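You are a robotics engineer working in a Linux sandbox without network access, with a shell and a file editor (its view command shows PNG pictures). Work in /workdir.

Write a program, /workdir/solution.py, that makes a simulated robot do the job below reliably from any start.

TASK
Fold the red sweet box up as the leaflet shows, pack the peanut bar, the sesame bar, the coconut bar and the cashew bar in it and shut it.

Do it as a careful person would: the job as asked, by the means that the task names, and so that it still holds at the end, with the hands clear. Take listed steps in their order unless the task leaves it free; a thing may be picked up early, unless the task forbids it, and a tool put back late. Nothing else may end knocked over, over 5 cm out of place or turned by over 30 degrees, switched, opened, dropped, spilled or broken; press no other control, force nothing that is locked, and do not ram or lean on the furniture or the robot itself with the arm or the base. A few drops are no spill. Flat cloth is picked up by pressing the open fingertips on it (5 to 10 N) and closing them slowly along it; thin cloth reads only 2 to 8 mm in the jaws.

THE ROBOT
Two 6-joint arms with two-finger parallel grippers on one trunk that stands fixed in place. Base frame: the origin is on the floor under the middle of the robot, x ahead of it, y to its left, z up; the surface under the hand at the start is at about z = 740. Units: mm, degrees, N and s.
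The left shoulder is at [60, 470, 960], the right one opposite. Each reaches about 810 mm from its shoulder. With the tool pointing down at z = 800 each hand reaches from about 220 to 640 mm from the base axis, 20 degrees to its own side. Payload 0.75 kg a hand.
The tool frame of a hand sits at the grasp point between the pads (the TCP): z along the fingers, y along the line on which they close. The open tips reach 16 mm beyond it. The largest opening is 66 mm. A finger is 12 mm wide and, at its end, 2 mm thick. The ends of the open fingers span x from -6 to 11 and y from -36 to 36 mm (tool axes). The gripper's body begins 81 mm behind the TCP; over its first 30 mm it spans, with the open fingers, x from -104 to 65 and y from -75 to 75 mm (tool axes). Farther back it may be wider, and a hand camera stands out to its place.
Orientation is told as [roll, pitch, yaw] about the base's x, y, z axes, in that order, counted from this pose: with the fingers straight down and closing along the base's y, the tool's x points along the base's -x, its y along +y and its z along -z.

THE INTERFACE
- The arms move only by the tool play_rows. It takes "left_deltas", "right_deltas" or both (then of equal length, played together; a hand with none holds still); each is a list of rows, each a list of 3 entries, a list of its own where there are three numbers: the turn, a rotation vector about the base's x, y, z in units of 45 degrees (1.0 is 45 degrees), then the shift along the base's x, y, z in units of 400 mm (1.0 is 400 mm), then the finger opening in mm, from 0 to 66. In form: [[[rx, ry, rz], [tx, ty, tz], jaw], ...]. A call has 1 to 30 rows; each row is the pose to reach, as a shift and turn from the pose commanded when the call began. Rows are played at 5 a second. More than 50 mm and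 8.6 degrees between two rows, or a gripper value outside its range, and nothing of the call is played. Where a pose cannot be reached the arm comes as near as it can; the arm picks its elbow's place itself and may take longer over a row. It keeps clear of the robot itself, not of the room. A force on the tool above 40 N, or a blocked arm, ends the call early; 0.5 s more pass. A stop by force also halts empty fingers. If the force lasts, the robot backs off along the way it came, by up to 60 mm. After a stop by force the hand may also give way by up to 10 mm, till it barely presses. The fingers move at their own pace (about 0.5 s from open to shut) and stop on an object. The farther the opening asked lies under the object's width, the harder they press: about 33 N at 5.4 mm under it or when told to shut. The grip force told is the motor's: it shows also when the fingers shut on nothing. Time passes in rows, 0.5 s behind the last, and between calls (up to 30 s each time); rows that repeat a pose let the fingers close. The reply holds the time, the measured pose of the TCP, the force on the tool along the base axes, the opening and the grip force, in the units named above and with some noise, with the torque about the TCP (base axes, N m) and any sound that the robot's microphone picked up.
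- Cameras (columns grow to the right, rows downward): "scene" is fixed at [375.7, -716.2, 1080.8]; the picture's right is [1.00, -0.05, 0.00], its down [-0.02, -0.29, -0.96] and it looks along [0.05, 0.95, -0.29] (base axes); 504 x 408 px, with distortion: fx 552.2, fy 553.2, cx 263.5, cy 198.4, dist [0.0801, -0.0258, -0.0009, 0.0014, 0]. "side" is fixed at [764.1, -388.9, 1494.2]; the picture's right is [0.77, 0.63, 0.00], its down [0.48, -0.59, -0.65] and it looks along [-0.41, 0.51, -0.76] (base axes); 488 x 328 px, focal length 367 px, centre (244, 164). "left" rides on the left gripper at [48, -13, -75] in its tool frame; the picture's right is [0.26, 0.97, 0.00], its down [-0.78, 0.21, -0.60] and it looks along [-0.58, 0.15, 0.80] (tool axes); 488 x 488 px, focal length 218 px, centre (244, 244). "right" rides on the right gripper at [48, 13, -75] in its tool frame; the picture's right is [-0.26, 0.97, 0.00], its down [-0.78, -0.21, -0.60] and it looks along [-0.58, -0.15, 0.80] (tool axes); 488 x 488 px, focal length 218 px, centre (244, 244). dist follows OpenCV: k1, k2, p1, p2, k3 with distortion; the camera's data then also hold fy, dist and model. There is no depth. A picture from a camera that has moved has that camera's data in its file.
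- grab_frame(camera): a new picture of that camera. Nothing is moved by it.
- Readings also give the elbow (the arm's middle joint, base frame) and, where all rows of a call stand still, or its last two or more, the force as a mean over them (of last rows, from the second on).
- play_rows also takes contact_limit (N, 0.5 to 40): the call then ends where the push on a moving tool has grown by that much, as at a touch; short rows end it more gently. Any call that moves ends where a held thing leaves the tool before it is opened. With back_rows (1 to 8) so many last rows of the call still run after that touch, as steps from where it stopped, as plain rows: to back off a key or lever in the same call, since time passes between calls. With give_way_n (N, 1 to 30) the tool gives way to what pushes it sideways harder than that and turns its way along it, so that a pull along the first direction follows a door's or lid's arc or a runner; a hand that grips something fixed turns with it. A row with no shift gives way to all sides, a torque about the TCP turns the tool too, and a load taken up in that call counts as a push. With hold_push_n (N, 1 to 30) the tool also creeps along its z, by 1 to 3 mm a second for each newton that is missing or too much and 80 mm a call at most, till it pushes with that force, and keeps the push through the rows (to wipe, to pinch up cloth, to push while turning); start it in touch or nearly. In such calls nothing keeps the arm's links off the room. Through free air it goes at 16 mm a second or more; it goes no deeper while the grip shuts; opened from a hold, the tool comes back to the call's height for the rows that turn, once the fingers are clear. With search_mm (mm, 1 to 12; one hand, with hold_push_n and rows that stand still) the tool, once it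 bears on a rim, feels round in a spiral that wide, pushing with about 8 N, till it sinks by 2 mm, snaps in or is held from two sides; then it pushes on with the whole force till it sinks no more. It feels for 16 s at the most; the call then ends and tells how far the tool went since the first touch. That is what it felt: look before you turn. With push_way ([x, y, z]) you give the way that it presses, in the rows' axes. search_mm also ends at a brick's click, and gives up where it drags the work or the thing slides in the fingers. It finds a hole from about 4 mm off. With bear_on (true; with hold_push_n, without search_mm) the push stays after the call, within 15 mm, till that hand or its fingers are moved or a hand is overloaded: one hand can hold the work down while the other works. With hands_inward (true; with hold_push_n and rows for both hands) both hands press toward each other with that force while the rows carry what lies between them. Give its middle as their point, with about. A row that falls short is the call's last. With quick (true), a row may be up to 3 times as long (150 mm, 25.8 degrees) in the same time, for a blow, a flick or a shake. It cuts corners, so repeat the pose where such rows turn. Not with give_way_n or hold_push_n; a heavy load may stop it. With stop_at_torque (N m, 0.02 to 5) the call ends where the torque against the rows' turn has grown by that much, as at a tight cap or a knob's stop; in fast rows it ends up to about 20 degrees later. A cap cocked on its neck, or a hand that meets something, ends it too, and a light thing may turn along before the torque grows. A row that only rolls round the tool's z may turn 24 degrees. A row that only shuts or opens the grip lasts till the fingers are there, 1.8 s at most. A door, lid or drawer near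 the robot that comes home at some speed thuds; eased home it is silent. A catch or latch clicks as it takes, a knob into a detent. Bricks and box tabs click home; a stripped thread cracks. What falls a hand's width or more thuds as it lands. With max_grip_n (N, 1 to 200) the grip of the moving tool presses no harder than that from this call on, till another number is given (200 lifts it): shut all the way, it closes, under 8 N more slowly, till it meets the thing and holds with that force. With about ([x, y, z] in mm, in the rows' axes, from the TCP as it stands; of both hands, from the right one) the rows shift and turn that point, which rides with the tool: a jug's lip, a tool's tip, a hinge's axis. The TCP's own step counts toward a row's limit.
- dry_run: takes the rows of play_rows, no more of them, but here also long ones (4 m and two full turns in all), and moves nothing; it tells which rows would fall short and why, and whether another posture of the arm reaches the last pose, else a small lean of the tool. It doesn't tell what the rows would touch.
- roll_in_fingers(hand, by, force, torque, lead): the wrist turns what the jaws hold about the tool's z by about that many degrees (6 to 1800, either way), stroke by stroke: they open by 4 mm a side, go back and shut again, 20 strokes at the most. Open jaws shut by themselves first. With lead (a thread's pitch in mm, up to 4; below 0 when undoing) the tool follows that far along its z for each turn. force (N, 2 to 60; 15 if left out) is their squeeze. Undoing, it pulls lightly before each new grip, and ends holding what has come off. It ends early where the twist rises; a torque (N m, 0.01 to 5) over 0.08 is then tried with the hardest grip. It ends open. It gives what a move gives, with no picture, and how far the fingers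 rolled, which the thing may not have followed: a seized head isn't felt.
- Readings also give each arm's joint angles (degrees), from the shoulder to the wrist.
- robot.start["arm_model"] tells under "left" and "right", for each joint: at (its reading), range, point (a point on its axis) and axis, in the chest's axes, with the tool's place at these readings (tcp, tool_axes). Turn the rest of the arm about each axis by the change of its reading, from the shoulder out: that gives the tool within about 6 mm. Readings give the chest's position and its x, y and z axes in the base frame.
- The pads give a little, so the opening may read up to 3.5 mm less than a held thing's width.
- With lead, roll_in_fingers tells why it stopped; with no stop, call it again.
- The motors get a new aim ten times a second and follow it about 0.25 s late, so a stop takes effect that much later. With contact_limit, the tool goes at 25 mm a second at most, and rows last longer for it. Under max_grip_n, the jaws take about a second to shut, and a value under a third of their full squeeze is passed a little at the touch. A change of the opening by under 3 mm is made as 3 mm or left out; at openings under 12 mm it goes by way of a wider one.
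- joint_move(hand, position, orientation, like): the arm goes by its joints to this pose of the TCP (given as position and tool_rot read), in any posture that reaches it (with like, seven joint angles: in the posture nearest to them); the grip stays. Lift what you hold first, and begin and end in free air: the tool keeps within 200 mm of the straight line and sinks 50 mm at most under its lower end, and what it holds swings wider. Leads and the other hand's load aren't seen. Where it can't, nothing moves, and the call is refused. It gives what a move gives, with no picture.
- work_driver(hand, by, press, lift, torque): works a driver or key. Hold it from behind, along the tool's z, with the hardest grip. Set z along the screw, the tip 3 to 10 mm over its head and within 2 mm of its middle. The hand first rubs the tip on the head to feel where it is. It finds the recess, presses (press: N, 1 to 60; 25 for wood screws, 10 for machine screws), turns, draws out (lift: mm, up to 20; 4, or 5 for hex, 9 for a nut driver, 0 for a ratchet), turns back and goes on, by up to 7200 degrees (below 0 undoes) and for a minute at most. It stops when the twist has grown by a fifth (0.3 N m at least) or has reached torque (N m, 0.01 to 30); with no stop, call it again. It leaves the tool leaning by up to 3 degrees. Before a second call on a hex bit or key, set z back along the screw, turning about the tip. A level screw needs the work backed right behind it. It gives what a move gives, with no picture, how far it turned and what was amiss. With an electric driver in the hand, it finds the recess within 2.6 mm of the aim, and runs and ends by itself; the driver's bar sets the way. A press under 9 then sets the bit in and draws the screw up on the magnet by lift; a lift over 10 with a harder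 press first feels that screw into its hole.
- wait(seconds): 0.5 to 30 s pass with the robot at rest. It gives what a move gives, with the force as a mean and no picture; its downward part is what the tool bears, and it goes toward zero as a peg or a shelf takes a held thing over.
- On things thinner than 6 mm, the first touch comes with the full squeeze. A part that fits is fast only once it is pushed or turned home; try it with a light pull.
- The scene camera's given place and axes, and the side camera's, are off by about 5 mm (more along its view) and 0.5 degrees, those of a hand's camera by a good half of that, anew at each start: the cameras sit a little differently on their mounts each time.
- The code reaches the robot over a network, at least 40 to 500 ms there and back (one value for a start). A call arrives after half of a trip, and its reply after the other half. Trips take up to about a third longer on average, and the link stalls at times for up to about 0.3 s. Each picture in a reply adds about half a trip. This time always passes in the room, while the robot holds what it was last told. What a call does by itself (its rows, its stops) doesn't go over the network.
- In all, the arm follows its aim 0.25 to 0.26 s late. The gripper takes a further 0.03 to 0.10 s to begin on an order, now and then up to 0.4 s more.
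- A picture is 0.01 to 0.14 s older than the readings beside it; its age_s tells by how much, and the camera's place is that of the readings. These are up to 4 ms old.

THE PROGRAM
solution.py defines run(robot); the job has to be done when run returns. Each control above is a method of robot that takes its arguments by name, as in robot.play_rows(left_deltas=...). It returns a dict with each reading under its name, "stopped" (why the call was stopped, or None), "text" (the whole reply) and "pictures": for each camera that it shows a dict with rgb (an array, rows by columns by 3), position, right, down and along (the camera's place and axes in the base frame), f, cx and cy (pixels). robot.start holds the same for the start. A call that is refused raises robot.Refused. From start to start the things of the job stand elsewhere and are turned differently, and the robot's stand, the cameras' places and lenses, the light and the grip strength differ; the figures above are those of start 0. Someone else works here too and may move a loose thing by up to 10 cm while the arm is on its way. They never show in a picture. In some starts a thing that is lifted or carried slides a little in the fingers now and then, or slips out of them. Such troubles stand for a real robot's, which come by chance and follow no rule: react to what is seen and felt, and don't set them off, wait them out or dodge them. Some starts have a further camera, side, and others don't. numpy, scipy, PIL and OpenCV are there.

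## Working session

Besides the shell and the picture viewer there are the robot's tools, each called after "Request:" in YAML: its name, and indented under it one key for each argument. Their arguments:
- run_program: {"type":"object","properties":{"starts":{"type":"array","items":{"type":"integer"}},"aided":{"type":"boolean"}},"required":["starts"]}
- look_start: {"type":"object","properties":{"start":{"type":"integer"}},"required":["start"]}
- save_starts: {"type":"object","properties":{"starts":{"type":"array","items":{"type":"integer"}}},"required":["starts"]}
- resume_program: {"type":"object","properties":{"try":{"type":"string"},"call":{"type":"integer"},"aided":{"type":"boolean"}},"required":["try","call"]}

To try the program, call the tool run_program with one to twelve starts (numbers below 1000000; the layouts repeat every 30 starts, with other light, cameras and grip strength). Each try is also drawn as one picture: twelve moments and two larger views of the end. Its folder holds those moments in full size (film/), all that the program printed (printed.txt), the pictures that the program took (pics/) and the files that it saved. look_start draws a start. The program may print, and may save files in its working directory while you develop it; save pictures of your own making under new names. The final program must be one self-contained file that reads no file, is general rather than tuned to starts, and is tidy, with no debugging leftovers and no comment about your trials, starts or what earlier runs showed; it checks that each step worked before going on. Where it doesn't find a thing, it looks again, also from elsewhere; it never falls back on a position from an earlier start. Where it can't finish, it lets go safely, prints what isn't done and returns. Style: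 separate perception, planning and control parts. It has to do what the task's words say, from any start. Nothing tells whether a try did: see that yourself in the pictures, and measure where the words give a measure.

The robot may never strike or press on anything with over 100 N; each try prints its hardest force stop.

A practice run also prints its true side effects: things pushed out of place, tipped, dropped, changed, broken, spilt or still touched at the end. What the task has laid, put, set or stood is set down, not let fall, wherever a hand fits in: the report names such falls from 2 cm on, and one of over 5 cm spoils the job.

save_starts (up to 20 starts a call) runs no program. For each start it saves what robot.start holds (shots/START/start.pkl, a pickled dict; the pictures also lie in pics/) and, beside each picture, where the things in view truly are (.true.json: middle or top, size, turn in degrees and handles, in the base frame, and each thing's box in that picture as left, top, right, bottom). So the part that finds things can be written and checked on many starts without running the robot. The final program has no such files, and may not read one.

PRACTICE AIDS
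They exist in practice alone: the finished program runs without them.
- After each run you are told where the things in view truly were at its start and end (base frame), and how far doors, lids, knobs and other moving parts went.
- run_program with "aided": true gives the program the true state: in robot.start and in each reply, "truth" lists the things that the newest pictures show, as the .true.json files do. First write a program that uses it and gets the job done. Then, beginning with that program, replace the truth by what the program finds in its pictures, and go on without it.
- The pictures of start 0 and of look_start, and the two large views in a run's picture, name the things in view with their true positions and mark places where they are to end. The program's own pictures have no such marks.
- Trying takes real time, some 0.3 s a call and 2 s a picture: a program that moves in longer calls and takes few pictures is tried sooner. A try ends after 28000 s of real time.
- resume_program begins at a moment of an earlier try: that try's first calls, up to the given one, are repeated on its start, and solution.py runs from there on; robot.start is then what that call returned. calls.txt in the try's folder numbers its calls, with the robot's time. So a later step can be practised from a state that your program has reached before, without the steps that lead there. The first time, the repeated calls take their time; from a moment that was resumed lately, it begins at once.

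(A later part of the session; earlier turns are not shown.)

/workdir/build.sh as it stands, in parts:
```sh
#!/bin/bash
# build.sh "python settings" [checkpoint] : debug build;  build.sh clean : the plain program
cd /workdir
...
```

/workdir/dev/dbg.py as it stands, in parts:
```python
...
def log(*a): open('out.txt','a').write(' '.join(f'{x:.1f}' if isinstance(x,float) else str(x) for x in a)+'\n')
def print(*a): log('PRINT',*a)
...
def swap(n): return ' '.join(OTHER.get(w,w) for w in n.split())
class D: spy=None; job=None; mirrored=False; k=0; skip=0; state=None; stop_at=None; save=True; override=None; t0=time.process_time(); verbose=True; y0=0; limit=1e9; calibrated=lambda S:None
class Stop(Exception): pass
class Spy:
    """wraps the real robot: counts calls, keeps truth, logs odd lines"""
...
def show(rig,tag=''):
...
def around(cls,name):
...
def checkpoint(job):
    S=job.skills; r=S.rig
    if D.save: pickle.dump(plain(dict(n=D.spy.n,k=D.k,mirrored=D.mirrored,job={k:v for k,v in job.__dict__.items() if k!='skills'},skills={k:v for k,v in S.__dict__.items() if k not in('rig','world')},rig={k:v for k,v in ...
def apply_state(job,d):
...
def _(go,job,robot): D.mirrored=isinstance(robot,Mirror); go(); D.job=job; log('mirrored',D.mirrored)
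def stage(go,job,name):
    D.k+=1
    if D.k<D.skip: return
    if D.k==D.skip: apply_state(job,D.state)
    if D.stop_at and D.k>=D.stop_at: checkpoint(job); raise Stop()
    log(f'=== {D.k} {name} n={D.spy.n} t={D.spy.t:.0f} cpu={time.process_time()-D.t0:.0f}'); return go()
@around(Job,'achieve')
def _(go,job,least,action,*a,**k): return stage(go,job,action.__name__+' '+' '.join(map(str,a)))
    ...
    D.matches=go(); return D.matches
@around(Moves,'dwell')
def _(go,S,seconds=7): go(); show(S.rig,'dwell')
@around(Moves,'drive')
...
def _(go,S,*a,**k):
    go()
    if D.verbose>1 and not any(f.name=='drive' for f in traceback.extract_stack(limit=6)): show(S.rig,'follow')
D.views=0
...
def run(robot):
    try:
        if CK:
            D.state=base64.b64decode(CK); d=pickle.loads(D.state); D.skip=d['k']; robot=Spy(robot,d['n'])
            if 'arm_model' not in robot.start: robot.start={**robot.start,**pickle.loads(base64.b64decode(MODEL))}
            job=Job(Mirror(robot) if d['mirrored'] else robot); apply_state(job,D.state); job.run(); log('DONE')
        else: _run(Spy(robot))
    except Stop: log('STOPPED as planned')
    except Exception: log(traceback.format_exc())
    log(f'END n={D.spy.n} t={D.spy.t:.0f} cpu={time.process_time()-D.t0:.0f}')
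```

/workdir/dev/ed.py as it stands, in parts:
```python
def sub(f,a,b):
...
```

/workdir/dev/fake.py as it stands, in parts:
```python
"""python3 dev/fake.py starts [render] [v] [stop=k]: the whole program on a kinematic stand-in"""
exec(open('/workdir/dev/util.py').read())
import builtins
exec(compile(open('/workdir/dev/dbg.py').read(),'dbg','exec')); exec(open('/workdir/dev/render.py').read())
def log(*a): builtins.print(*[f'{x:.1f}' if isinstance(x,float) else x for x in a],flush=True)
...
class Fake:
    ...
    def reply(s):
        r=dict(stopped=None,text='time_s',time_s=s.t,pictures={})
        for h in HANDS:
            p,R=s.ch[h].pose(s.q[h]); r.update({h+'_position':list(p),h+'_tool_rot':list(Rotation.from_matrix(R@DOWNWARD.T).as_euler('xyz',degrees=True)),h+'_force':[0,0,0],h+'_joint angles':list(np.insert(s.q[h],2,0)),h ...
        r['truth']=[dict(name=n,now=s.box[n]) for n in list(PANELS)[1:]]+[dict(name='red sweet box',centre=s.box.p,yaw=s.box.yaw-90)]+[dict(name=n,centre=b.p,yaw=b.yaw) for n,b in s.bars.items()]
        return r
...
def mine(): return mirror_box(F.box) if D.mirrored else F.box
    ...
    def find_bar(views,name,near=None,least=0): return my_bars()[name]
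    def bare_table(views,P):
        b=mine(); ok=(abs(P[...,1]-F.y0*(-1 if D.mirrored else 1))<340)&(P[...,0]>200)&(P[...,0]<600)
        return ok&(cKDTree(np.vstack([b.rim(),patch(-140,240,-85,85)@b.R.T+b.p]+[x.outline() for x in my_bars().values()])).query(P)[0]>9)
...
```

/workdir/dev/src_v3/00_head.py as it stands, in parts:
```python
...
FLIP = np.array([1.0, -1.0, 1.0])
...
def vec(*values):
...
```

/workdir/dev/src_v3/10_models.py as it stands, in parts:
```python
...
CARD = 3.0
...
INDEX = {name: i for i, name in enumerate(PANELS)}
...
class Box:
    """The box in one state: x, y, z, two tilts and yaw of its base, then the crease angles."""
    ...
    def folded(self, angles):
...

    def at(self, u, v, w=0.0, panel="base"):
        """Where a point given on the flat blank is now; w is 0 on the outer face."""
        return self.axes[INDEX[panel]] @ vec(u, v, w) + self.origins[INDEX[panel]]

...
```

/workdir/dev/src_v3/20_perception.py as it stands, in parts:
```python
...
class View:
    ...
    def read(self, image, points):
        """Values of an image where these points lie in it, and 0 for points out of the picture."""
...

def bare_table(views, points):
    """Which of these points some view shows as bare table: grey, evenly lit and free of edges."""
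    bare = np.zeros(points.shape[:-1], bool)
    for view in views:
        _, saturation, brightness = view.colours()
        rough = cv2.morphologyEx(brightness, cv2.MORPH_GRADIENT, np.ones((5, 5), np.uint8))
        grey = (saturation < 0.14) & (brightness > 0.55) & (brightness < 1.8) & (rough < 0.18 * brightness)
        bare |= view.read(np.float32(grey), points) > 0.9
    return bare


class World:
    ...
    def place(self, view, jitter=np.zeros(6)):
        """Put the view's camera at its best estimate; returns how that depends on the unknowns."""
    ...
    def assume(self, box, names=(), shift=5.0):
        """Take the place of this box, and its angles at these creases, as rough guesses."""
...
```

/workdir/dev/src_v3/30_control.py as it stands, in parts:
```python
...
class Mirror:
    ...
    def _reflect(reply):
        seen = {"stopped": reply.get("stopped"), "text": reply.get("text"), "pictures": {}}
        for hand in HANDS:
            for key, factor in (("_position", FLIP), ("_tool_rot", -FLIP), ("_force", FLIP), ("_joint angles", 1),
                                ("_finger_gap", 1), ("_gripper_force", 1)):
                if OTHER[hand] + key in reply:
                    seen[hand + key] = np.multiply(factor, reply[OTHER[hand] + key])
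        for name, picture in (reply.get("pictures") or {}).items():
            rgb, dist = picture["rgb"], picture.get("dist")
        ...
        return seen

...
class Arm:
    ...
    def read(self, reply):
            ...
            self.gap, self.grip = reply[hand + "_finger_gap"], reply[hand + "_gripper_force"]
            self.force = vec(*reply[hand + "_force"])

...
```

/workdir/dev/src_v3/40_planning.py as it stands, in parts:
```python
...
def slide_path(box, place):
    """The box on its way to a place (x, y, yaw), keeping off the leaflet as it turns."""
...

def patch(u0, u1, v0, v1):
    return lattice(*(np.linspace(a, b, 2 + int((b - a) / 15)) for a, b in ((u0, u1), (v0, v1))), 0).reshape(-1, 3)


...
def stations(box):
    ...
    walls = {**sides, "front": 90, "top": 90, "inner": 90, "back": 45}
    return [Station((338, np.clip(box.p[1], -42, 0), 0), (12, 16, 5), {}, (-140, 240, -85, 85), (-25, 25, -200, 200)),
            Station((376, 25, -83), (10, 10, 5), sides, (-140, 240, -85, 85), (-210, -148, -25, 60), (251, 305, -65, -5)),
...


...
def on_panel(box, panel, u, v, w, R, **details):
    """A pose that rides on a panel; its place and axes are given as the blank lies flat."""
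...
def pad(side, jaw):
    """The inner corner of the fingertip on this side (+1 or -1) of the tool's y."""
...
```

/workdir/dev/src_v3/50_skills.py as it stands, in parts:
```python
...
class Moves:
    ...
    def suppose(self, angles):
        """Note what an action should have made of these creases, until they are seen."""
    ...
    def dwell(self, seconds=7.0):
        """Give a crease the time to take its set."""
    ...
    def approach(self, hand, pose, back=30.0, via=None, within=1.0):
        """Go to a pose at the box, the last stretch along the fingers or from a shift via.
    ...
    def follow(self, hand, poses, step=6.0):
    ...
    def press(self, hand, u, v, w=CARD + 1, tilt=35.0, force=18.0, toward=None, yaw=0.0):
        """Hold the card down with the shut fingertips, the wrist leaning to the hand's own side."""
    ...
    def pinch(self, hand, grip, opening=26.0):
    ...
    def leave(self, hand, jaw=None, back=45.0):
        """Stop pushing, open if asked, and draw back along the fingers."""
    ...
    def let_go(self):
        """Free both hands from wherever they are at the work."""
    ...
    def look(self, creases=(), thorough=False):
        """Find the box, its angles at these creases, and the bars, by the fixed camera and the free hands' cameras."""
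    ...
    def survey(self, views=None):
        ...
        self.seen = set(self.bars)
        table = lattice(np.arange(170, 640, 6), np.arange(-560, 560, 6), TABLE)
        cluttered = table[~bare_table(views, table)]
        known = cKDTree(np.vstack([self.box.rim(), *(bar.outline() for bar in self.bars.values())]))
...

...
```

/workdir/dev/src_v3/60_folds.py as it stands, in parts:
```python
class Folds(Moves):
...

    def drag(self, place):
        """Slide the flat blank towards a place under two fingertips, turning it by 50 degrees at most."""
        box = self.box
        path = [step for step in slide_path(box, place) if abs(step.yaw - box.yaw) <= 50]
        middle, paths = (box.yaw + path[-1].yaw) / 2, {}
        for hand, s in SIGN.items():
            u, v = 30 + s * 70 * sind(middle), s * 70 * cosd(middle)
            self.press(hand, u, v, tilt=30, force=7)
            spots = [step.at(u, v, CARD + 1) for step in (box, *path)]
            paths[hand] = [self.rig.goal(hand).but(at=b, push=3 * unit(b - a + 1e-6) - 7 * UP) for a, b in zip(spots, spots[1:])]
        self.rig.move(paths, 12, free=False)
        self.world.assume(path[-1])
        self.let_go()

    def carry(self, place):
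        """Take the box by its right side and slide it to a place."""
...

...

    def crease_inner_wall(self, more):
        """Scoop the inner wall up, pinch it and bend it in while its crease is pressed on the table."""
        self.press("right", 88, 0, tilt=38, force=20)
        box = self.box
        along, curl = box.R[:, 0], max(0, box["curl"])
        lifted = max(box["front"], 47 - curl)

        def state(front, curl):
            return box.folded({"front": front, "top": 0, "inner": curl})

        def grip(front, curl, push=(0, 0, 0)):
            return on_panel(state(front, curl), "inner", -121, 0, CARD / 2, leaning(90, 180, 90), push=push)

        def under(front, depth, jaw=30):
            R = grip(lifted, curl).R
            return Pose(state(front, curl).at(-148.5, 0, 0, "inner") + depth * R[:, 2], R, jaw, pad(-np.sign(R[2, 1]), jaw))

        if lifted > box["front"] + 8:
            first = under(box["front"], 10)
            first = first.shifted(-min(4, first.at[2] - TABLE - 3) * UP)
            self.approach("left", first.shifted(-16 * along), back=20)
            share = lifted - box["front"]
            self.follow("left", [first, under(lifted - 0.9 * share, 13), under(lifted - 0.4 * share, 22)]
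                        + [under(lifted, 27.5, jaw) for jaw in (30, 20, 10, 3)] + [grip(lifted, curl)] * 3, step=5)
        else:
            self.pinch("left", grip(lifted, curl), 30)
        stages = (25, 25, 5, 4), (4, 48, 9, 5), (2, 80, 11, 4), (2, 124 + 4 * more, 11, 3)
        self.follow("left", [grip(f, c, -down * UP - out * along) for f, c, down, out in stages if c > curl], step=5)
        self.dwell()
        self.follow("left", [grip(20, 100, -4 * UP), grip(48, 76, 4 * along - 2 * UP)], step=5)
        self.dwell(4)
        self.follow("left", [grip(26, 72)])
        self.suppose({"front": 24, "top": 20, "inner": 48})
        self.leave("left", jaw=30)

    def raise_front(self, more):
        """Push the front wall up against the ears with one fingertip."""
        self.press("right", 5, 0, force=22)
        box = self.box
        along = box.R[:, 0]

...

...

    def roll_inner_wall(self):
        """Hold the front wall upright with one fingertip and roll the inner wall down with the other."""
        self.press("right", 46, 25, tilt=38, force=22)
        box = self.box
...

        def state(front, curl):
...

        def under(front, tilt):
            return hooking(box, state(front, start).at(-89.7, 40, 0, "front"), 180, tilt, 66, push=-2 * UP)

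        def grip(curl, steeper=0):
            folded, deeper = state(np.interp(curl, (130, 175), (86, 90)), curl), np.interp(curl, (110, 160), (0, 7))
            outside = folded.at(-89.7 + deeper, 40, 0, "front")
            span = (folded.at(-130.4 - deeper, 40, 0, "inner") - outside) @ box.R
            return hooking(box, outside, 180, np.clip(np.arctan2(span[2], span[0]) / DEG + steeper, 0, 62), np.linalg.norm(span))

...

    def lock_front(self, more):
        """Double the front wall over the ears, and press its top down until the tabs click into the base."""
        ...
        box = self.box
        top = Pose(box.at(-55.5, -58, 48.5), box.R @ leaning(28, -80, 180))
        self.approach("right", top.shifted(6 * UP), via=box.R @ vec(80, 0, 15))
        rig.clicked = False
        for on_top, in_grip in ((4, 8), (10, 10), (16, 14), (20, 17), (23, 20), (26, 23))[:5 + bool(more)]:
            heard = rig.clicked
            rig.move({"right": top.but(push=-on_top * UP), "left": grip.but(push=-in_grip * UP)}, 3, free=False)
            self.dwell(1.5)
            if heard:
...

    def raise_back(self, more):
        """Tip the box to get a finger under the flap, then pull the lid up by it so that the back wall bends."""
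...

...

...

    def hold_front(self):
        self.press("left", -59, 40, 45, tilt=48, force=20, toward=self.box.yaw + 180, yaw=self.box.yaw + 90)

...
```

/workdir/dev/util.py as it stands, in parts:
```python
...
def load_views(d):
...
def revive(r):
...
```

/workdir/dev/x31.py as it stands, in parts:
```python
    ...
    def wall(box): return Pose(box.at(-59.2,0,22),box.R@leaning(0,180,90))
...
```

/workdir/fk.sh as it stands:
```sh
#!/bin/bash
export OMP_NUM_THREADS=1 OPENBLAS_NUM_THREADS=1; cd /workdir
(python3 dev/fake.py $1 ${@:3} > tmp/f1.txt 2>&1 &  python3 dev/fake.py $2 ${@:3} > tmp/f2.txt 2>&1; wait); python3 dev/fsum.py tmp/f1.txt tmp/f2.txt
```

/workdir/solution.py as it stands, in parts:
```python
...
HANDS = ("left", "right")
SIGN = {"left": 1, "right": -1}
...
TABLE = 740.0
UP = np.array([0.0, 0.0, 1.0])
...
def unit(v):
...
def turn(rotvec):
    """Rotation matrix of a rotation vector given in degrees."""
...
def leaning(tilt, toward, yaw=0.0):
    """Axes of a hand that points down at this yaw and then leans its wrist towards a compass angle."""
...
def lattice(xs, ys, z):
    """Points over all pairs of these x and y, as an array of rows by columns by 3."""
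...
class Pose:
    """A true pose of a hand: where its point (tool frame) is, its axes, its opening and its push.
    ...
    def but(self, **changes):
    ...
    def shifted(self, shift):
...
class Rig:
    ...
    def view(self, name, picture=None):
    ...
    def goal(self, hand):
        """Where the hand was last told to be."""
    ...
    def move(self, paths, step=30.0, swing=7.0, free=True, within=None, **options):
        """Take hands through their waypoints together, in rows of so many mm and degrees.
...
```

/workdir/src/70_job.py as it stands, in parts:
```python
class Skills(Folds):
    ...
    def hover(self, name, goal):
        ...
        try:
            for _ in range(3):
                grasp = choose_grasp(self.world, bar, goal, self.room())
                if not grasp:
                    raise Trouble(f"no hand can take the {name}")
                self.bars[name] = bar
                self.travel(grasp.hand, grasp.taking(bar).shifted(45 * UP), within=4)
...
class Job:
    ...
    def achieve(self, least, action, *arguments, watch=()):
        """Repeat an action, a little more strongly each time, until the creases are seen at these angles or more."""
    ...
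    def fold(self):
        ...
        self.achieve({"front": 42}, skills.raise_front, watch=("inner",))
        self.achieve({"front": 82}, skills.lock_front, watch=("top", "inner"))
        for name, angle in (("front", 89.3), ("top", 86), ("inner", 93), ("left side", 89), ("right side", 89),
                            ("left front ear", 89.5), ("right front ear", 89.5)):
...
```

```bash
cd /workdir && python3 - <<'E'
import sys; sys.path.insert(0,'dev')
from ed import sub
P='src/20_perception.py'
sub(P,'''def bare_table(views, points):
    """Which of these points some view shows as bare table: grey, evenly lit and free of edges."""
    bare = np.zeros(points.shape[:-1], bool)
''','''def on_table(views, points, middle):
    """Which points of this lattice lie within the straight lines that bound the table around y = middle."""
    square, x, y = np.ones((5, 5), np.uint8), points[0, :, 0], points[:, 0, 1]
    weights = [view.read(cv2.dilate(view.clear, square), points) for view in views]
    steps = [view.read(cv2.morphologyEx(np.log(view.light + 8), cv2.MORPH_GRADIENT, square), points) for view in views]
    edges = (weights * np.minimum(steps, 0.3)).sum(0) / (sum(weights) + 0.3)
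    lines = cv2.morphologyEx(edges, cv2.MORPH_TOPHAT, np.ones((9, 9), np.uint8))
    ends = y[(np.percentile(lines[:, (x > 280) & (x < 560)], 30, axis=1) > 0.045) & (np.abs(y - middle) > 200)]
    between = (y > max(ends[ends < middle], default=-np.inf)) & (y < min(ends[ends > middle], default=np.inf))
    front = max(x[(np.percentile(lines[between], 45, axis=0) > 0.06) & (x < 280)], default=0)
    return between[:, None] & (x > front)


def bare_table(views, points, middle):
    """Which points of this lattice some view shows as bare table: grey, evenly lit and free of edges."""
    bare = np.zeros(points.shape[:-1], bool)
''')
sub(P,'''        bare |= view.read(np.float32(grey), points) > 0.9
    return bare
''','''        bare |= view.read(np.float32(grey), points) > 0.9
    return bare & on_table(views, points, middle)
''')
S='src/50_skills.py'
sub(S,'''np.arange(170, 640, 6), np.arange(-560, 560, 6), TABLE)
        cluttered = table[~bare_table(views, table)]''','''np.arange(170, 640, 4), np.arange(-560, 560, 4), TABLE)
        cluttered = table[~bare_table(views, table, self.box.p[1])]''')
M='src/10_models.py'
sub(M,'''    def at(self, u, v, w=0.0, panel="base"):''','''    def tipped(self, wall, angle):
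        """The box with its base tipped up about the crease of a wall that stays where it is."""
        pivot, spin = self.pivots[INDEX[wall]], -angle * self.hinges[INDEX[wall]]
        pose = np.r_[pivot + turn(spin) @ (self.p - pivot), self.state[3:5] + spin[:2]]
        return Box(np.r_[pose, self.state[5:]]).folded({wall: self[wall] + angle})

    def at(self, u, v, w=0.0, panel="base"):''')
F='src/60_folds.py'
s=open(F).read()
a=s.index('    def drag(self'); b=s.index('    def carry(')
s=s[:a]+'''    def drag(self, place):
        """Slide the flat blank towards a place under two fingertips, turning it by 50 degrees at most."""
        path, paths = [self.box] + [step for step in slide_path(self.box, place) if abs(step.yaw - self.box.yaw) <= 50], {}
        for hand in HANDS:
            u, v = outermost_spot(path, SIGN[hand])
            self.press(hand, u, v, tilt=20, force=6)
            spots = [step.at(u, v, CARD + 1) for step in path]
            paths[hand] = [self.rig.goal(hand).but(at=b, push=2.5 * unit(b - a + 1e-6) - 6 * UP)
                           for a, b in zip(spots, spots[1:])]
        self.rig.move(paths, 12, free=False)
        self.world.assume(path[-1])
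        self.let_go()

'''+s[b:]
a=s.index('    def crease_inner_wall('); b=s.index('    def raise_front(')
s=s[:a]+'''    def crease_inner_wall(self, more):
        """Scoop the inner wall up, pinch it and bend it in while its crease is pressed on the table."""
        self.press("right", 88, 0, tilt=38, force=20)
        box = self.box
        along, curl = box.R[:, 0], max(0, box["curl"])
        rise = max(0, 46 - box["front"] - curl) / 30

        def pinching(state, push=(0, 0, 0)):
            return on_panel(state, "inner", -124, 0, CARD / 2, leaning(90, 180, 90), push=push)

        def grip(front, curl, push=(0, 0, 0)):
            return pinching(box.folded({"front": front, "top": 0, "inner": curl}), push)

        def lifted(share):
            """All four creases between the holding hand and the lifted edge give a little."""
            share *= rise
            bent = box.folded({"front": box["front"] + 5 * share, "top": 8 * share, "inner": curl + 8 * share})
            return bent.tipped("back", 9 * share)

        def under(share, depth, jaw=30):
            R = pinching(lifted(1)).R
            return Pose(lifted(share).at(-148.5, 0, 0, "inner") + depth * R[:, 2], R, jaw, pad(-np.sign(R[2, 1]), jaw))

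        if rise > 0.25:
            first = under(0, 10)
            first = first.shifted(-min(4, first.at[2] - TABLE - 3) * UP)
            self.approach("left", first.shifted(-16 * along), back=20)
            self.follow("left", [first, under(0.1, 13), under(0.6, 20)] + [under(1, 24.5, jaw) for jaw in (30, 20, 10, 3)]
                        + [pinching(lifted(1))] * 3, step=5)
        else:
            self.pinch("left", pinching(lifted(1)), 30)
        stages = (25, 25, 6, 4), (4, 48, 12, 6), (2, 80, 16, 6), (2, 126 + 4 * more, 18, 5)
        self.follow("left", [grip(f, c, -down * UP - out * along) for f, c, down, out in stages if c > curl], step=5)
        self.dwell()
        self.follow("left", [grip(20, 100, -4 * UP), grip(48, 76, 4 * along - 2 * UP)], step=5)
        self.dwell(4)
        self.follow("left", [grip(26, 72)])
        self.suppose({"front": 24, "top": 16, "inner": 54})
        self.leave("left", jaw=30)

'''+s[b:]
s=s.replace('''at(-89.7, 40, 0, "front")''','''at(-89.7, 60, 0, "front")''').replace('''at(-89.7 + deeper, 40, 0''','''at(-89.7 + deeper, 60, 0''').replace('''at(-130.4 - deeper, 40, 0''','''at(-130.4 - deeper, 60, 0''')
s=s.replace('''self.press("right", 46, 25, tilt=38, force=22)''','''self.press("right", 46, 30, tilt=38, force=22)''')
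s=s.replace('''top = Pose(box.at(-55.5, -58, 48.5), box.R @ leaning(28, -80, 180))''','''top = Pose(box.at(-58, -46, 48.5), box.R @ leaning(18, -80, 180))''')
s=s.replace('''        for on_top, in_grip in ((4, 8), (10, 10), (16, 14), (20, 17), (23, 20), (26, 23))[:5 + bool(more)]:
            heard = rig.clicked
            rig.move({"right": top.but(push=-on_top * UP), "left": grip.but(push=-in_grip * UP)}, 3, free=False)
''','''        for on_top, in_grip, squeeze in ((4, 8, 200), (11, 10, 20), (15, 12, 14), (18, 12, 10), (21, 12, 7), (24, 12, 5)):
            heard = rig.clicked
            rig.move({"right": [top.but(push=-on_top * UP)] * 2, "left": grip.but(push=-in_grip * UP)}, 3, free=False,
                     max_grip_n=squeeze)
''')
open(F,'w').write(s)
sub('src/40_planning.py','''def patch(u0''','''def outermost_spot(path, side):
    """Where (u, v) to press on the blank to drag it along this path, as far to the left (+1) or right (-1) as may be.

    Small panels are chosen, as the table's friction on a large one would resist the turning.
    """
    def worth(spot):
        points = [(step.at(*spot), step.p) for step in path]
        return min(side * (at[1] - middle[1]) - 2 * max(0, abs(at[0] - 380) - 100) for at, middle in points)

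    spots = (0, 124), (-84, 121), (82, 121), (-129, 0), (-129, 70), (165, 111), (234, 0), (234, 60)
    return max(((u, s * v) for u, v in spots for s in (1, -1)), key=worth)


def patch(u0''')
sub('src/40_planning.py','(12, 16, 5), {}','(12, 16, 7), {}')
sub('dev/fake.py','''    def bare_table(views,P):
        b=mine(); ok=(abs(P[...,1]-F.y0*(-1 if D.mirrored else 1))<340)&(P[...,0]>200)&(P[...,0]<600)''','''    def bare_table(views,P,middle):
        END={0:275,1:275,3:275,4:325,5:325,6:227,7:275,8:275,9:227,10:380,11:275,12:325,13:325,14:375,15:325,16:275,17:430,18:275,19:227,20:380,21:275,22:430,23:325,24:227,25:325,26:325,27:325,28:227,29:325,2:380}
        NEAR={17:258,5:231,6:225,7:220,11:222,12:225,13:225}; y=P[...,1]*(-1 if D.mirrored else 1)
        b=mine(); ok=(y>-END[n%30])&(y<750-END[n%30])&(P[...,0]>NEAR.get(n%30,208))&(P[...,0]<600)''')
sub('dev/dbg.py','''            D.state=base64.b64decode(CK); d=pickle.loads(D.state); D.skip=d['k']; robot=Spy(robot,d['n'])
            if 'arm_model' not in robot.start: robot.start={**robot.start,**pickle.loads(base64.b64decode(MODEL))}''','''            t=min(CK,key=lambda t:abs(t-robot.start['time_s'])); log('resumed at',robot.start['time_s'],'with',CK[t][0],t)
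            D.state=base64.b64decode(CK[t][1]); d=pickle.loads(D.state); D.skip=d['k']; robot=Spy(robot,d['n'])
            robot.start={**pickle.loads(base64.b64decode(MODEL)),**robot.start}; D.y0=d.get('y0',0)''')
sub('dev/dbg.py',"dict(n=D.spy.n,k=D.k,","dict(n=D.spy.n,k=D.k,y0=D.y0,")
sub('dev/dbg.py',"        if CK:\n","        if CK and robot.start['time_s']>1:\n")
open('build.sh','w').write('''#!/bin/bash
# build.sh "python settings" [checkpoints...] : debug build;  build.sh clean : the plain program
cd /workdir
if [ "$1" = clean ]; then cat src/[0-8]*.py > solution.py; else
{ cat src/[0-8]*.py dev/dbg.py; python3 - "${@:2}" <<'P'
import base64,sys,pickle,os
CK={}
for f in sys.argv[1:]:
    d,n=os.path.split(f); t=[float(l.split()[1]) for l in open(d+'/calls.txt') if l.split()[0]==n[:-3]][0]
    CK[t]=(f,base64.b64encode(open(f,'rb').read()))
print('CK=%r'%CK)
d=pickle.load(open('/workdir/shots/2/start.pkl','rb')); print('MODEL=%r'%base64.b64encode(pickle.dumps({k:v for k,v in d.items() if k not in('pictures','truth')})))
P
echo "$1"; } > solution.py; fi; python3 -m py_compile solution.py
''')
E
cat > dev/t6.py <<'E'
exec(open('/workdir/dev/util.py').read())
for d in sorted(glob.glob('runs/047_start*')):
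    V=load_views(d); ck=sorted(int(os.path.basename(f)[:-3]) for f in glob.glob(d+'/*.ck'))[0]
    last=[r for r in V if r['n']>ck][0]; W,_=revive(last); vs=[]
    for r in V:
        if r['n']<=ck:
            _,v=revive(r); W.place(v); vs.append(v)
    table = lattice(np.arange(170, 640, 4), np.arange(-560, 560, 4), TABLE)
    P=table[on_table(vs[1:10],table,W.box.p[1])]; print(d,P.min(0)[:2],P.max(0)[1])
E
python3 dev/t6.py; ./fk.sh 0,1,2,3,4,5,6,7,8,9,10,11,12,13,14 15,16,17,18,19,20,21,22,23,24,25,26,27,28,29 | cut -c1-200
```

```text
runs/047_start0 [ 206. -472.] 268.0
runs/047_start1 [ 210. -472.] 268.0
runs/047_start10 [ 210. -376.] 360.0
runs/047_start17 [ 258. -420.] 316.0
runs/047_start21 [ 210. -468.] 272.0
runs/047_start23 [ 182. -416.] 324.0
runs/047_start24 [ 186. -516.] 220.0
runs/047_start27 [ 186. -324.] 412.0
runs/047_start4 [ 194. -416.] 316.0
runs/047_start6 [ 238. -516.] 220.0
runs/047_start8 [ 210. -468.] 268.0
runs/047_start9 [ 182. -516.] 220.0
0 p 3 drags 1 carry 2 ['END n=547 t=1185 cpu=25'] [] 
1 p 2 drags 1 carry 2 ['END n=529 t=1153 cpu=24'] [] 
2 p 2 drags 1 carry 2 ['END n=527 t=1147 cpu=23'] [] 
3 p 3 drags 1 carry 2 ['END n=547 t=1186 cpu=25'] [] 
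4 p 2 drags 1 carry 2 ['END n=530 t=1156 cpu=24'] [] 
5 p 3 drags 1 carry 2 ['END n=545 t=1177 cpu=26'] [] 
6 p 2 drags 1 carry 2 ['END n=528 t=1151 cpu=23'] [] 
7 p 3 drags 1 carry 2 ['END n=546 t=1180 cpu=25'] [] 
8 p 2 drags 2 carry 2 ['END n=547 t=1184 cpu=24'] [] 
9 p 2 drags 1 carry 2 ['END n=530 t=1162 cpu=26'] [] 
10 p 1 drags 3 carry 2 ['END n=545 t=1180 cpu=24'] [] 
11 p 2 drags 1 carry 2 ['END n=529 t=1155 cpu=25'] [] 
12 p 2 drags 1 carry 2 ['END n=529 t=1149 cpu=27'] [] 
13 p 2 drags 1 carry 2 ['END n=528 t=1149 cpu=23'] [] 
14 p 2 drags 1 carry 2 ['END n=530 t=1155 cpu=24'] [] 
15 p 1 drags 1 carry 2 ['END n=511 t=1122 cpu=23'] [] 
16 p 2 drags 1 carry 2 ['END n=528 t=1146 cpu=23'] [] 
17 p 3 drags 1 carry 2 ['END n=545 t=1174 cpu=25'] [] 
18 p 2 drags 1 carry 2 ['END n=529 t=1150 cpu=24'] [] 
19 p 2 drags 1 carry 2 ['END n=529 t=1154 cpu=23'] [] 
20 p 3 drags 1 carry 2 ['END n=546 t=1177 cpu=24'] [] 
21 p 1 drags 1 carry 2 ['END n=513 t=1135 cpu=21'] [] 
22 p 3 drags 1 carry 2 ['END n=545 t=1172 cpu=26'] [] 
23 p 2 drags 1 carry 2 ['END n=528 t=1151 cpu=24'] [] 
24 p 3 drags 1 carry 2 ['END n=547 t=1186 cpu=29'] [] 
25 p 2 drags 1 carry 2 ['END n=528 t=1147 cpu=25'] [] 
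26 p 2 drags 1 carry 2 ['END n=528 t=1143 cpu=25'] [] 
27 p 2 drags 0 carry 2 ['END n=512 t=1124 cpu=25'] [] 
28 p 3 drags 1 carry 2 ['END n=548 t=1197 cpu=26'] [] 
29 p 2 drags 0 carry 2 ['END n=513 t=1126 cpu=24'] [] 
('move_bar', 'move_bar', 'right', 'leaflet') 1 starts; worst [(-16, '10')]
('move_bar', 'move_bar', 'right', 'stand') 1 starts; worst [(-1, '11')]
('move_bar', 'travel', 'right', 'stand') 1 starts; worst [(-1, '11')]
('park', 'follow', 'left', 'stand') 2 starts; worst [(-1, '12'), (-1, '7')]
('park', 'lay_down', 'left', 'stand') 2 starts; worst [(-1, '12'), (-1, '7')]
```

```bash
cd /workdir && ./build.sh "D.override=9; D.verbose=2; D.limit=2300" runs/047_start0/427.ck runs/047_start21/281.ck && ls -la solution.py
```

```text
-rw-r--r-- 1 agent agent 538632 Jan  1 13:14 solution.py
```

Request:
resume_program:
  try: "047_start21"
  call: 281
  aided: true

```text
start 21: the program ran to its end; ended at 1092 s after 264 calls; force stops 4, the hardest at 52 N; side effects: none; picture: runs/048_start21/film.png
truly, at the start (base frame, mm): red sweet box middle [370.0, 122.0, 741.0], turned -96.0 degrees; peanut bar middle [362.0, 367.0, 748.0], turned 115.0 degrees; red sweet box inside top [371.0, 122.0, 743.0], turned -96.0 degrees; sesame bar middle [544.0, 317.0, 748.0], turned 98.0 degrees; coconut bar middle [533.0, -137.0, 748.0], turned -133.0 degrees; cashew bar middle [328.0, -146.0, 748.0], turned 170.0 degrees; yellow dumpling middle [436.0, 512.0, 759.0], turned 123.0 degrees; yellow dumpling middle [493.0, 513.0, 759.0], turned 42.0 degrees; red sweet box right side middle [358.0, 1.0, 741.0], turned to 0.0 degrees (shut 90.0, open 0.0); white dumpling middle [378.0, 514.0, 759.0], turned 52.0 degrees; red sweet box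 right front ear middle [273.0, 9.0, 741.0], turned to -0.0 degrees (shut 90.0, open 0.0); red sweet box right back ear middle [440.0, -7.0, 741.0], turned to 0.0 degrees (shut 90.0, open 0.0); white dumpling middle [320.0, 512.0, 759.0], turned -51.0 degrees; yellow dumpling middle [436.0, 571.0, 759.0], turned -157.0 degrees; yellow dumpling middle [494.0, 570.0, 759.0], turned -42.0 degrees; red sweet box left back ear middle [464.0, 236.0, 741.0], turned to 0.0 degrees (shut 90.0, open 0.0)
truly, at the end (base frame, mm): red sweet box middle [383.0, 12.0, 742.0], turned -12.0 degrees; peanut bar middle [362.0, 367.0, 748.0], turned 115.0 degrees; red sweet box inside top [383.0, 13.0, 743.0], turned -12.0 degrees; sesame bar middle [544.0, 317.0, 748.0], turned 98.0 degrees; coconut bar middle [533.0, -137.0, 748.0], turned -133.0 degrees; cashew bar middle [253.0, -210.0, 748.0], turned 150.0 degrees; red sweet box lid flap middle [432.0, 242.0, 742.0], turned to 1.4 degrees (shut 90.0, open 0.0); red sweet box left lid wing middle [307.0, 195.0, 742.0], turned to 0.2 degrees (shut 90.0, open 0.0); red sweet box lid middle [416.0, 169.0, 742.0], turned to -0.3 degrees (shut 90.0, open 0.0); red sweet box wall top middle [363.0, -85.0, 766.0], turned to 43.3 degrees (shut 90.0, open 0.0); red sweet box inner wall middle [366.0, -68.0, 778.0], turned to 78.9 degrees (shut 90.0, open 0.0); red sweet box left back ear middle [319.0, 91.0, 763.0], turned to 78.6 degrees (shut 90.0, open 0.0); red sweet box front wall middle [366.0, -67.0, 752.0], turned to 31.4 degrees (shut 90.0, open 0.0); red sweet box right front ear middle [446.0, -67.0, 763.0], turned to 79.8 degrees (shut 90.0, open 0.0); red sweet box back wall middle [400.0, 93.0, 742.0], turned to 0.2 degrees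 (shut 90.0, open 0.0); red sweet box left front ear middle [295.0, -34.0, 763.0], turned to 80.8 degrees (shut 90.0, open 0.0)
truly, parts that move: red sweet box right side turns from 90 (shut) to 0 (open) degrees: 0 at the start, 0 to 146.6 on the way, 86.8 at the end; red sweet box right front ear turns from 90 (shut) to 0 (open) degrees: -0 at the start, -28.1 to 135.7 on the way, 79.8 at the end; red sweet box right back ear turns from 90 (shut) to 0 (open) degrees: 0 at the start, -28.1 to 135.9 on the way, 78.7 at the end; red sweet box left back ear turns from 90 (shut) to 0 (open) degrees: 0 at the start, -37.1 to 135.9 on the way, 78.6 at the end; red sweet box left front ear turns from 90 (shut) to 0 (open) degrees: -0 at the start, -37.1 to 135.8 on the way, 80.8 at the end; red sweet box left side turns from 90 (shut) to 0 (open) degrees: 0 at the start, 0 to 148.6 on the way, 87.5 at the end; red sweet box right lid wing turns from 90 (shut) to 0 (open) degrees: 0 at the start, 0 to 0.2 on the way, 0.2 at the end; red sweet box back wall turns from 90 (shut) to 0 (open) degrees: -0 at the start, -6.2 to 11.2 on the way, 0.2 at the end
```

```bash
cd /workdir && cat > lg.sh <<'E'
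#!/bin/bash
# lg.sh run [from-pattern] [to-pattern] : compact log
f=$(ls -d /workdir/runs/$1* | head -1)/out.txt
sed -n "/${2:-.}/,/${3:-^END}/p" $f | sed -E "s/ (${DROP:-lbe|rbe|ls|rs}):[-0-9\/!]+//g; s/ (pean|sesa|coco|cash)![^ ]*//g; s/\[ +/[/g; s/  +/ /g" | cut -c1-${W:-190} | head -${N:-70}
E
chmod +x lg.sh; ./lg.sh 048
```

```text
resumed at 601.0 with runs/047_start21/281.ck 601.0
mirrored True
=== 7 crease_inner_wall n=281 t=601 cpu=1
281 >> crease_inner_wall 0
 291 follow l[-108 0 56] e[2 0 1] p[0 0 0] f[5 2 0] g4 front:19 top:3 inner:4 back:11 lfe:79 rfe:80 box(373,27,-83) TILT11
 292 follow l[-105 -1 9] e[-4 -1 -4] p[-4 0 -17] f[-3 -2 18] g2 top:2 inner:127 lfe:79 rfe:80 box(372,29,-82)
 293 dwell l[-105 -1 9] e[-4 -1 -4] p[-4 0 -17] f[0 -2 17] g2 top:1 inner:128 lfe:79 rfe:80 box(372,29,-82)
 294 follow l[-90 -1 46] e[-3 -1 -2] p[4 0 -1] f[-24 -9 4] g2 front:46 top:3 inner:76 lfe:81 rfe:82 box(372,29,-82) TILT1
 295 dwell l[-89 -1 46] e[-2 -1 -1] p[4 0 -1] f[-19 -7 3] g2 front:48 top:3 inner:74 lfe:81 rfe:82 box(372,29,-82)
 296 follow l[-104 -1 35] e[0 -2 -1] p[0 0 0] f[11 4 0] g2 front:29 top:1 inner:69 lfe:80 rfe:80 box(372,29,-82)
301 look m240 front:21/24 top:15/1 inner:62/69! lfe:80/80 rfe:80/80 box(376,29,-82)/(372,29,-82) pean? sesa?
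=== 8 raise_front n=301 t=655 cpu=3
301 >> raise_front 0
 312 follow l[-94 0 8] e[0 0 -1] p[0 0 0] f[-6 -5 4] g66 front:24 top:1 inner:69 lfe:80 rfe:80 box(371,27,-83)
 313 drive l[-85 -1 21] e[0 -2 -1] p[4 0 0] f[-2 2 -8] g66 front:41 top:1 inner:69 lfe:80 rfe:80 box(371,27,-83)
 315 drive l[-80 -1 24] e[-1 -2 -4] p[6 0 -1] f[-7 0 -9] g66 front:48 top:1 inner:69 lfe:81 rfe:81 box(371,27,-83)
 316 drive l[-72 -1 28] e[0 -2 -3] p[8 0 -2] f[-12 -3 6] g66 front:67 top:1 inner:69 lfe:84 rfe:85 box(371,27,-83)
 320 drive l[-63 -1 30] e[3 -2 -2] p[5 0 -3] f[-6 -1 6] g66 front:86 top:1 inner:69 lfe:89 rfe:89 box(371,27,-83)
 321 dwell l[-63 -1 30] e[3 -2 -2] p[5 0 -3] f[-6 -1 4] g66 front:86 top:1 inner:69 lfe:89 rfe:89 box(371,27,-83)
 322 follow l[-89 0 22] e[1 -1 0] p[0 0 0] f[7 5 -7] g66 front:49 top:1 inner:69 lfe:80 rfe:80 box(371,27,-83)
327 look m194 front:49/49 top:10/1 inner:60/69 lfe:80/80 rfe:80/80 box(375,27,-82)/(371,27,-82) pean? sesa?
=== 9 lock_front n=327 t=701 cpu=5
327 >> lock_front 0
 339 follow l[-82 58 20] e[-1 -1 0] p[0 0 -1] f[-7 -6 4] g66 front:49 top:1 inner:69 lfe:80 box(370,25,-82)
 340 drive l[-74 58 25] e[1 -1 0] p[2 0 -1] f[-5 -4 4] g66 front:62 top:1 inner:69 lfe:83 box(370,25,-82)
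 341 drive l[-68 59 27] e[1 -1 0] p[3 0 -1] f[-1 0 4] g66 front:74 top:1 inner:69 lfe:86 box(370,25,-82)
 342 drive l[-64 59 28] e[1 -1 0] p[3 0 -1] f[-2 0 4] g66 front:83 top:1 inner:69 lfe:88 box(370,25,-82)
 343 follow l[-64 59 29] e[1 -1 1] p[3 0 -1] f[0 1 4] g36 front:84 top:1 inner:69 lfe:88 box(370,25,-82)
 344 drive l[-65 59 27] e[1 -1 -1] p[2 0 -2] f[-3 0 -6] g34 front:82 top:3 inner:87 lfe:88 box(370,25,-82)
 345 drive l[-65 61 29] e[0 1 1] p[0 0 -3] f[0 0 -4] g24 front:88 top:3 inner:99 lfe:89 box(370,25,-82)
 346 drive l[-66 61 28] e[0 2 0] p[0 0 -4] f[-1 0 -2] g29 front:81 top:4 inner:103 lfe:87 box(370,25,-82)
 347 drive l[-65 61 29] e[1 2 2] p[0 0 -5] f[-6 -6 8] g27 front:83 top:5 inner:110 lfe:88 box(370,25,-82)
 348 drive l[-65 61 24] e[0 2 -1] p[0 0 -7] f[-5 -4 6] g27 front:89 top:7 inner:125 lfe:89 box(370,25,-82)
 !slip 350
 354 drive l[-62 57 22] e[3 -2 -1] p[-5 0 -4] f[17 8 -1] g23 front:90 top:10 inner:132 lfe:90 box(369,24,-82)
 358 drive l[-62 58 19] e[2 -1 -2] p[-10 0 -4] f[5 -4 8] g19 front:91 top:32 inner:129 lfe:90 box(369,24,-82)
 362 drive l[-63 57 17] e[1 -3 -4] p[-13 0 6] f[5 -6 -4] g16 front:91 top:43 inner:126 lfe:90 box(368,25,-82)
 366 drive l[-61 56 20] e[2 -3 -1] p[-11 0 9] f[18 2 -10] g12 front:91 top:48 inner:124 back:2 lfe:90 box(367,26,-82) TILT2
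 367 follow l[-63 56 20] e[1 -3 -1] p[-11 0 9] f[20 4 -11] g8 front:91 top:56 inner:123 back:2 lfe:90 box(367,26,-82) TILT2
 368 follow l[-64 55 17] e[-1 -1 -3] p[0 0 -7] f[8 6 0] g8 front:91 top:58 inner:121 lfe:90 box(366,26,-82)
373 look m362 front:91/91 top:58/59 inner:120/120 lfe:80/90! rfe:80/90! box(369,26,-82)/(365,26,-82) pean? sesa?
 override left front ear
 override right front ear
 379 dwell l[-64 61 17] e[-1 -2 -3] p[0 0 -7] f[1 1 0] g8 r[-56 -46 48] e[2 -1 0] p[0 0 -3] f[13 -7 7] g0 front:91 top:59 inner:120 lfe:90 rfe:90 box(365,26,-82)
 381 dwell l[-65 61 16] e[-2 -2 -4] p[0 0 -9] f[7 6 4] g8 r[-56 -46 48] e[2 -1 0] p[0 0 -10] f[-5 3 14] g0 front:91 top:60 inner:119 lfe:90 rfe:90 box(365,26,-82)
 383 dwell l[-65 61 16] e[-2 -2 -4] p[0 0 -11] f[5 4 4] g8 r[-56 -46 48] e[1 -1 0] p[0 0 -14] f[13 -6 19] g0 front:91 top:60 inner:119 lfe:90 rfe:90 box(365,27,-82)
 385 dwell l[-66 61 16] e[-3 -2 -4] p[0 0 -11] f[0 -1 3] g9 front:90 top:62 inner:117 lfe:90 rfe:90 box(365,27,-82)
 387 dwell l[-66 61 16] e[-3 -2 -4] p[0 0 -11] f[-1 0 1] g9 front:90 top:67 inner:113 lfe:90 rfe:90 box(365,27,-82)
 389 dwell l[-67 61 15] e[-4 -2 -5] p[0 0 -11] f[0 0 1] g9 front:90 top:78 inner:102 lfe:90 rfe:90 box(365,28,-82)
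398 look m623 front:89/90 top:104/71 inner:88/108! lfe:90/90 rfe:90/90 box(367,29,-81)/(363,30,-82) pean? sesa?
 override inner
 override top
=== 10 raise_back n=398 t=817 cpu=11
398 >> raise_back 0
 407 follow l[-61 1 21] e[0 1 0] p[0 0 -1] f[10 5 0] g8 front:90 top:70 inner:110 lfe:90 rfe:90 box(363,30,-81) TILT6
 411 follow l[-61 1 22] e[0 1 0] p[0 0 -1] f[5 3 0] g8 r[240 -35 14] e[1 -1 -1] p[0 0 0] f[-2 8 -8] g66 front:90 top:69 inner:111 lfe:90 rfe:90 box(362,30,-81) TILT6
 416 follow r[203 -36 90] e[0 -1 -2] p[0 0 0] f[0 0 3] g21 front:52 top:43 inner:78 lfe:85 box(363,28,-81)
 417 follow r[33 -33 177] e[-3 2 12] p[0 0 6] f[13 -12 -4] g0 front:52 top:43 inner:78 lfe:85 rfe:85 box(363,28,-81)
 418 dwell r[32 -32 177] e[-4 3 12] p[0 0 6] f[9 -7 -1] g0 front:52 top:43 inner:78 lfe:85 rfe:85 box(363,28,-81)
 419 follow r[155 -33 142] e[1 1 0] p[0 0 0] f[-5 12 -3] g0 front:52 top:43 inner:78 lfe:85 rfe:85 box(363,28,-81)
424 look m426 front:89/52! top:86/43 inner:93/78! lfe:90/85 rfe:90/85 box(368,28,-81)/(363,28,-81)
 override inner
 override top
 override front
430 look+ m728 front:53/52 top:44/43 inner:80/78 lfe:89/85 rfe:90/85 box(367,28,-81)/(363,28,-81)
430 >> raise_back 1
 !call 436 stopped stopped in row 3 (right hand): the force on the tool passed its limit at 50 N (the readings are from after the stop); the commanded pose is now the measured one ['stopped 
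PRINT Trouble in raise_back: stopped in row 3 (right hand): the force on the tool passed its limit at 50 N (the readings are from after the stop); the commanded pose is now the measured one
442 look m481 front:49/47 top:43/44 inner:79/76 lfe:89/84 rfe:89/84 box(369,28,-80)/(365,28,-80) pean? sesa?
451 look+ m698 front:49/47 top:43/44 inner:78/76 lfe:89/84 rfe:89/84 box(369,28,-80)/(365,28,-80) pean? sesa?
```

```bash
cd /workdir && python3 - <<'E'
import sys; sys.path.insert(0,'dev')
from ed import sub
C='src/30_control.py'
sub(C,'''("_force", FLIP), ("_joint angles", 1),
                                ("_finger_gap", 1),''','''("_force", FLIP), ("_torque", -FLIP),
                                ("_joint angles", 1), ("_finger_gap", 1),''')
sub(C,'''            self.force = vec(*reply[hand + "_force"])''','''            self.force, self.torque = vec(*reply[hand + "_force"]), vec(*reply[hand + "_torque"])''')
sub('dev/fake.py',"h+'_force':[0,0,0],","h+'_force':[0,0,0],h+'_torque':[0,0,0],")
F='src/60_folds.py'
s=open(F).read()
a=s.index('    def lock_front('); b=s.index('    def raise_back(')
s=s[:a]+'''    def press_top(self):
        """Set the right fingertips on the top of the doubled front wall."""
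        top = Pose(self.box.at(-58, -46, 48.5), self.box.R @ leaning(18, -80, 180))
        self.approach("right", top.shifted(6 * UP), via=self.box.R @ vec(80, 0, 15))
        self.follow("right", [top.but(push=-4 * UP)], step=3)
        return top

    def lock_front(self, more):
        """Double the front wall over the ears, and press its top down until the tabs click into the base."""
        rig = self.rig
        if self.box["front"] < 82:
            self.roll_inner_wall()
            grip = rig.goal("left")
            grip = grip.but(at=rig.pose("left", grip.point).at, push=-8 * UP)
            self.follow("left", [grip])
            self.leave("right")
            self.look()
            top = self.press_top()
            for force, squeeze in ((13, 20), (18, 12), (22, 8), (26, 5)):
                rig.move({"right": [top.but(push=-force * UP)] * 2, "left": grip.but(push=-12 * UP)}, 3, free=False,
                         max_grip_n=squeeze)
                self.dwell(1)
            self.leave("left", jaw=30)
        else:
            top = self.press_top()
        self.suppose({"front": 89, "top": 86, "inner": 93})
        for force in (16, 21, 26, 29):
            heard = rig.clicked
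            self.hold_front(70)
            rig.move({hand: rig.goal(hand).but(push=-force * UP) for hand in HANDS}, 3, free=False)
            self.dwell(1.5)
            if heard:
                break
        rig.move({"right": [top.shifted(shift) for shift in (4 * UP, 14 * UP, self.box.R @ vec(90, 0, 25))]}, 20)
        self.leave("left")

'''+s[b:]
s=s.replace('''    def hold_front(self):
        self.press("left", -59, 40, 45, tilt=48, force=20,''','''    def hold_front(self, v=40):
        self.press("left", -50, v, 44.5, tilt=48, force=20,''')
open(F,'w').write(s)
sub('src/70_job.py','''        self.achieve({"front": 82}, skills.lock_front, watch=("top", "inner"))
''','''        for _ in range(3):
            self.achieve({"front": 82}, skills.lock_front, watch=("top", "inner"))
            if skills.rig.clicked:
                break
''')
s=open('dev/dbg.py').read()
s=s.replace('''@around(Moves,'dwell')
def _(go,S,seconds=7): go(); show(S.rig,'dwell')''','''D.snap=()
def snap(S):
    if any(f.name in D.snap for f in traceback.extract_stack()):
        for c in ('scene',*HANDS): S.rig.view(c)
@around(Rig,'call')
def _(go,rig,control,**a):
    ok=go()
    if D.save: pickle.dump(dict(n=D.spy.n,stopped=rig.reply['stopped'],hands=[h for h in HANDS if h+'_deltas' in a],holds=list(rig.holds),arms={h:dict(q=x.q,force=x.force,torque=x.torque,command=x.command,offset=x.offset,gap=x.gap,grip=x.grip) for h,x in rig.arms.items()}),open('calls.pkl','ab'))
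    return ok
@around(Moves,'dwell')
def _(go,S,seconds=7): go(); show(S.rig,'dwell')''')
s=s.replace('''for f in traceback.extract_stack(limit=6)): show(S.rig,'follow')''','''for f in traceback.extract_stack(limit=6)): show(S.rig,'follow'); snap(S)''')
s=s.replace('''def stage(go,job,name):
    D.k+=1
    if D.k<D.skip: return
''','''def stage(go,job,name):
    if name==D.last:
        if D.k<D.skip: return
        log('=== again'); return go()
    D.k+=1; D.last=name
    if D.k<D.skip: return
''').replace("class D: spy=None;","class D: last=None; spy=None;")
open('dev/dbg.py','w').write(s)
E
python3 dev/fake.py 21 | tail -3;  ./build.sh "D.override=9; D.verbose=2; D.limit=2300; D.snap=('raise_back',)" runs/048_start21/327.ck
```

```text
PRINT The box is folded, packed and shut.
END n=569 t=1242 cpu=26
rows 3542 pictures 192
```

Request:
resume_program:
  try: "048_start21"
  call: 327
  aided: true

```text
start 21: the program ran to its end; ended at 1619 s after 492 calls; force stops 3, the hardest at 41 N; side effects: none; picture: runs/049_start21/film.png
truly, at the start (base frame, mm): red sweet box middle [370.0, 122.0, 741.0], turned -96.0 degrees; peanut bar middle [362.0, 367.0, 748.0], turned 115.0 degrees; red sweet box inside top [371.0, 122.0, 743.0], turned -96.0 degrees; sesame bar middle [544.0, 317.0, 748.0], turned 98.0 degrees; coconut bar middle [533.0, -137.0, 748.0], turned -133.0 degrees; cashew bar middle [328.0, -146.0, 748.0], turned 170.0 degrees; yellow dumpling middle [436.0, 512.0, 759.0], turned 123.0 degrees; yellow dumpling middle [493.0, 513.0, 759.0], turned 42.0 degrees; red sweet box right side middle [358.0, 1.0, 741.0], turned to 0.0 degrees (shut 90.0, open 0.0); white dumpling middle [378.0, 514.0, 759.0], turned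 52.0 degrees; red sweet box right front ear middle [273.0, 9.0, 741.0], turned to -0.0 degrees (shut 90.0, open 0.0); red sweet box right back ear middle [440.0, -7.0, 741.0], turned to 0.0 degrees (shut 90.0, open 0.0); white dumpling middle [320.0, 512.0, 759.0], turned -51.0 degrees; yellow dumpling middle [436.0, 571.0, 759.0], turned -157.0 degrees; yellow dumpling middle [494.0, 570.0, 759.0], turned -42.0 degrees; red sweet box left back ear middle [464.0, 236.0, 741.0], turned to 0.0 degrees (shut 90.0, open 0.0)
truly, at the end (base frame, mm): red sweet box middle [339.0, 2.0, 741.0], turned -8.0 degrees; peanut bar middle [402.0, -4.0, 751.0], turned 83.0 degrees; red sweet box inside top [340.0, 4.0, 743.0], turned -8.0 degrees; sesame bar middle [270.0, 15.0, 751.0], turned 78.0 degrees; coconut bar middle [367.0, 4.0, 751.0], turned -95.0 degrees; cashew bar middle [319.0, 9.0, 751.0], turned 81.0 degrees; red sweet box lid flap middle [351.0, 87.0, 898.0], turned to 7.7 degrees (shut 90.0, open 0.0); red sweet box lid middle [352.0, 93.0, 824.0], turned to 55.1 degrees (shut 90.0, open 0.0); red sweet box left lid wing middle [253.0, 91.0, 826.0], turned to 88.3 degrees (shut 90.0, open 0.0); red sweet box right lid wing middle [445.0, 65.0, 826.0], turned to 95.3 degrees (shut 90.0, open 0.0); red sweet box wall top middle [331.0, -57.0, 783.0], turned to 89.6 degrees (shut 90.0, open 0.0); red sweet box front wall middle [331.0, -60.0, 762.0], turned to 89.3 degrees (shut 90.0, open 0.0); red sweet box back wall middle [350.0, 80.0, 754.0], turned to 38.1 degrees (shut 90.0, open 0.0); red sweet box inner wall middle [332.0, -53.0, 762.0], turned to 89.4 degrees (shut 90.0, open 0.0); red sweet box left back ear middle [271.0, 73.0, 761.0], turned to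 86.7 degrees (shut 90.0, open 0.0); red sweet box right front ear middle [406.0, -67.0, 762.0], turned to 89.5 degrees (shut 90.0, open 0.0)
truly, parts that move: red sweet box right side turns from 90 (shut) to 0 (open) degrees: 0 at the start, 0 to 89.7 on the way, 89.3 at the end; red sweet box right front ear turns from 90 (shut) to 0 (open) degrees: -0 at the start, -0 to 91 on the way, 89.5 at the end; red sweet box right back ear turns from 90 (shut) to 0 (open) degrees: 0 at the start, 0 to 96.1 on the way, 85.2 at the end; red sweet box left back ear turns from 90 (shut) to 0 (open) degrees: 0 at the start, 0 to 106.4 on the way, 86.7 at the end; red sweet box inner wall turns from 90 (shut) to 0 (open) degrees: 0.6 at the start, 0.6 to 135.1 on the way, 89.4 at the end; red sweet box lid flap turns from 90 (shut) to 0 (open) degrees: -0 at the start, -36 to 116.2 on the way, 7.7 at the end; red sweet box lid turns from 90 (shut) to 0 (open) degrees: 0.1 at the start, 0 to 93.7 on the way, 55.1 at the end; red sweet box left lid wing turns from 90 (shut) to 0 (open) degrees: 0.2 at the start, 0.2 to 162 on the way, 88.3 at the end
```

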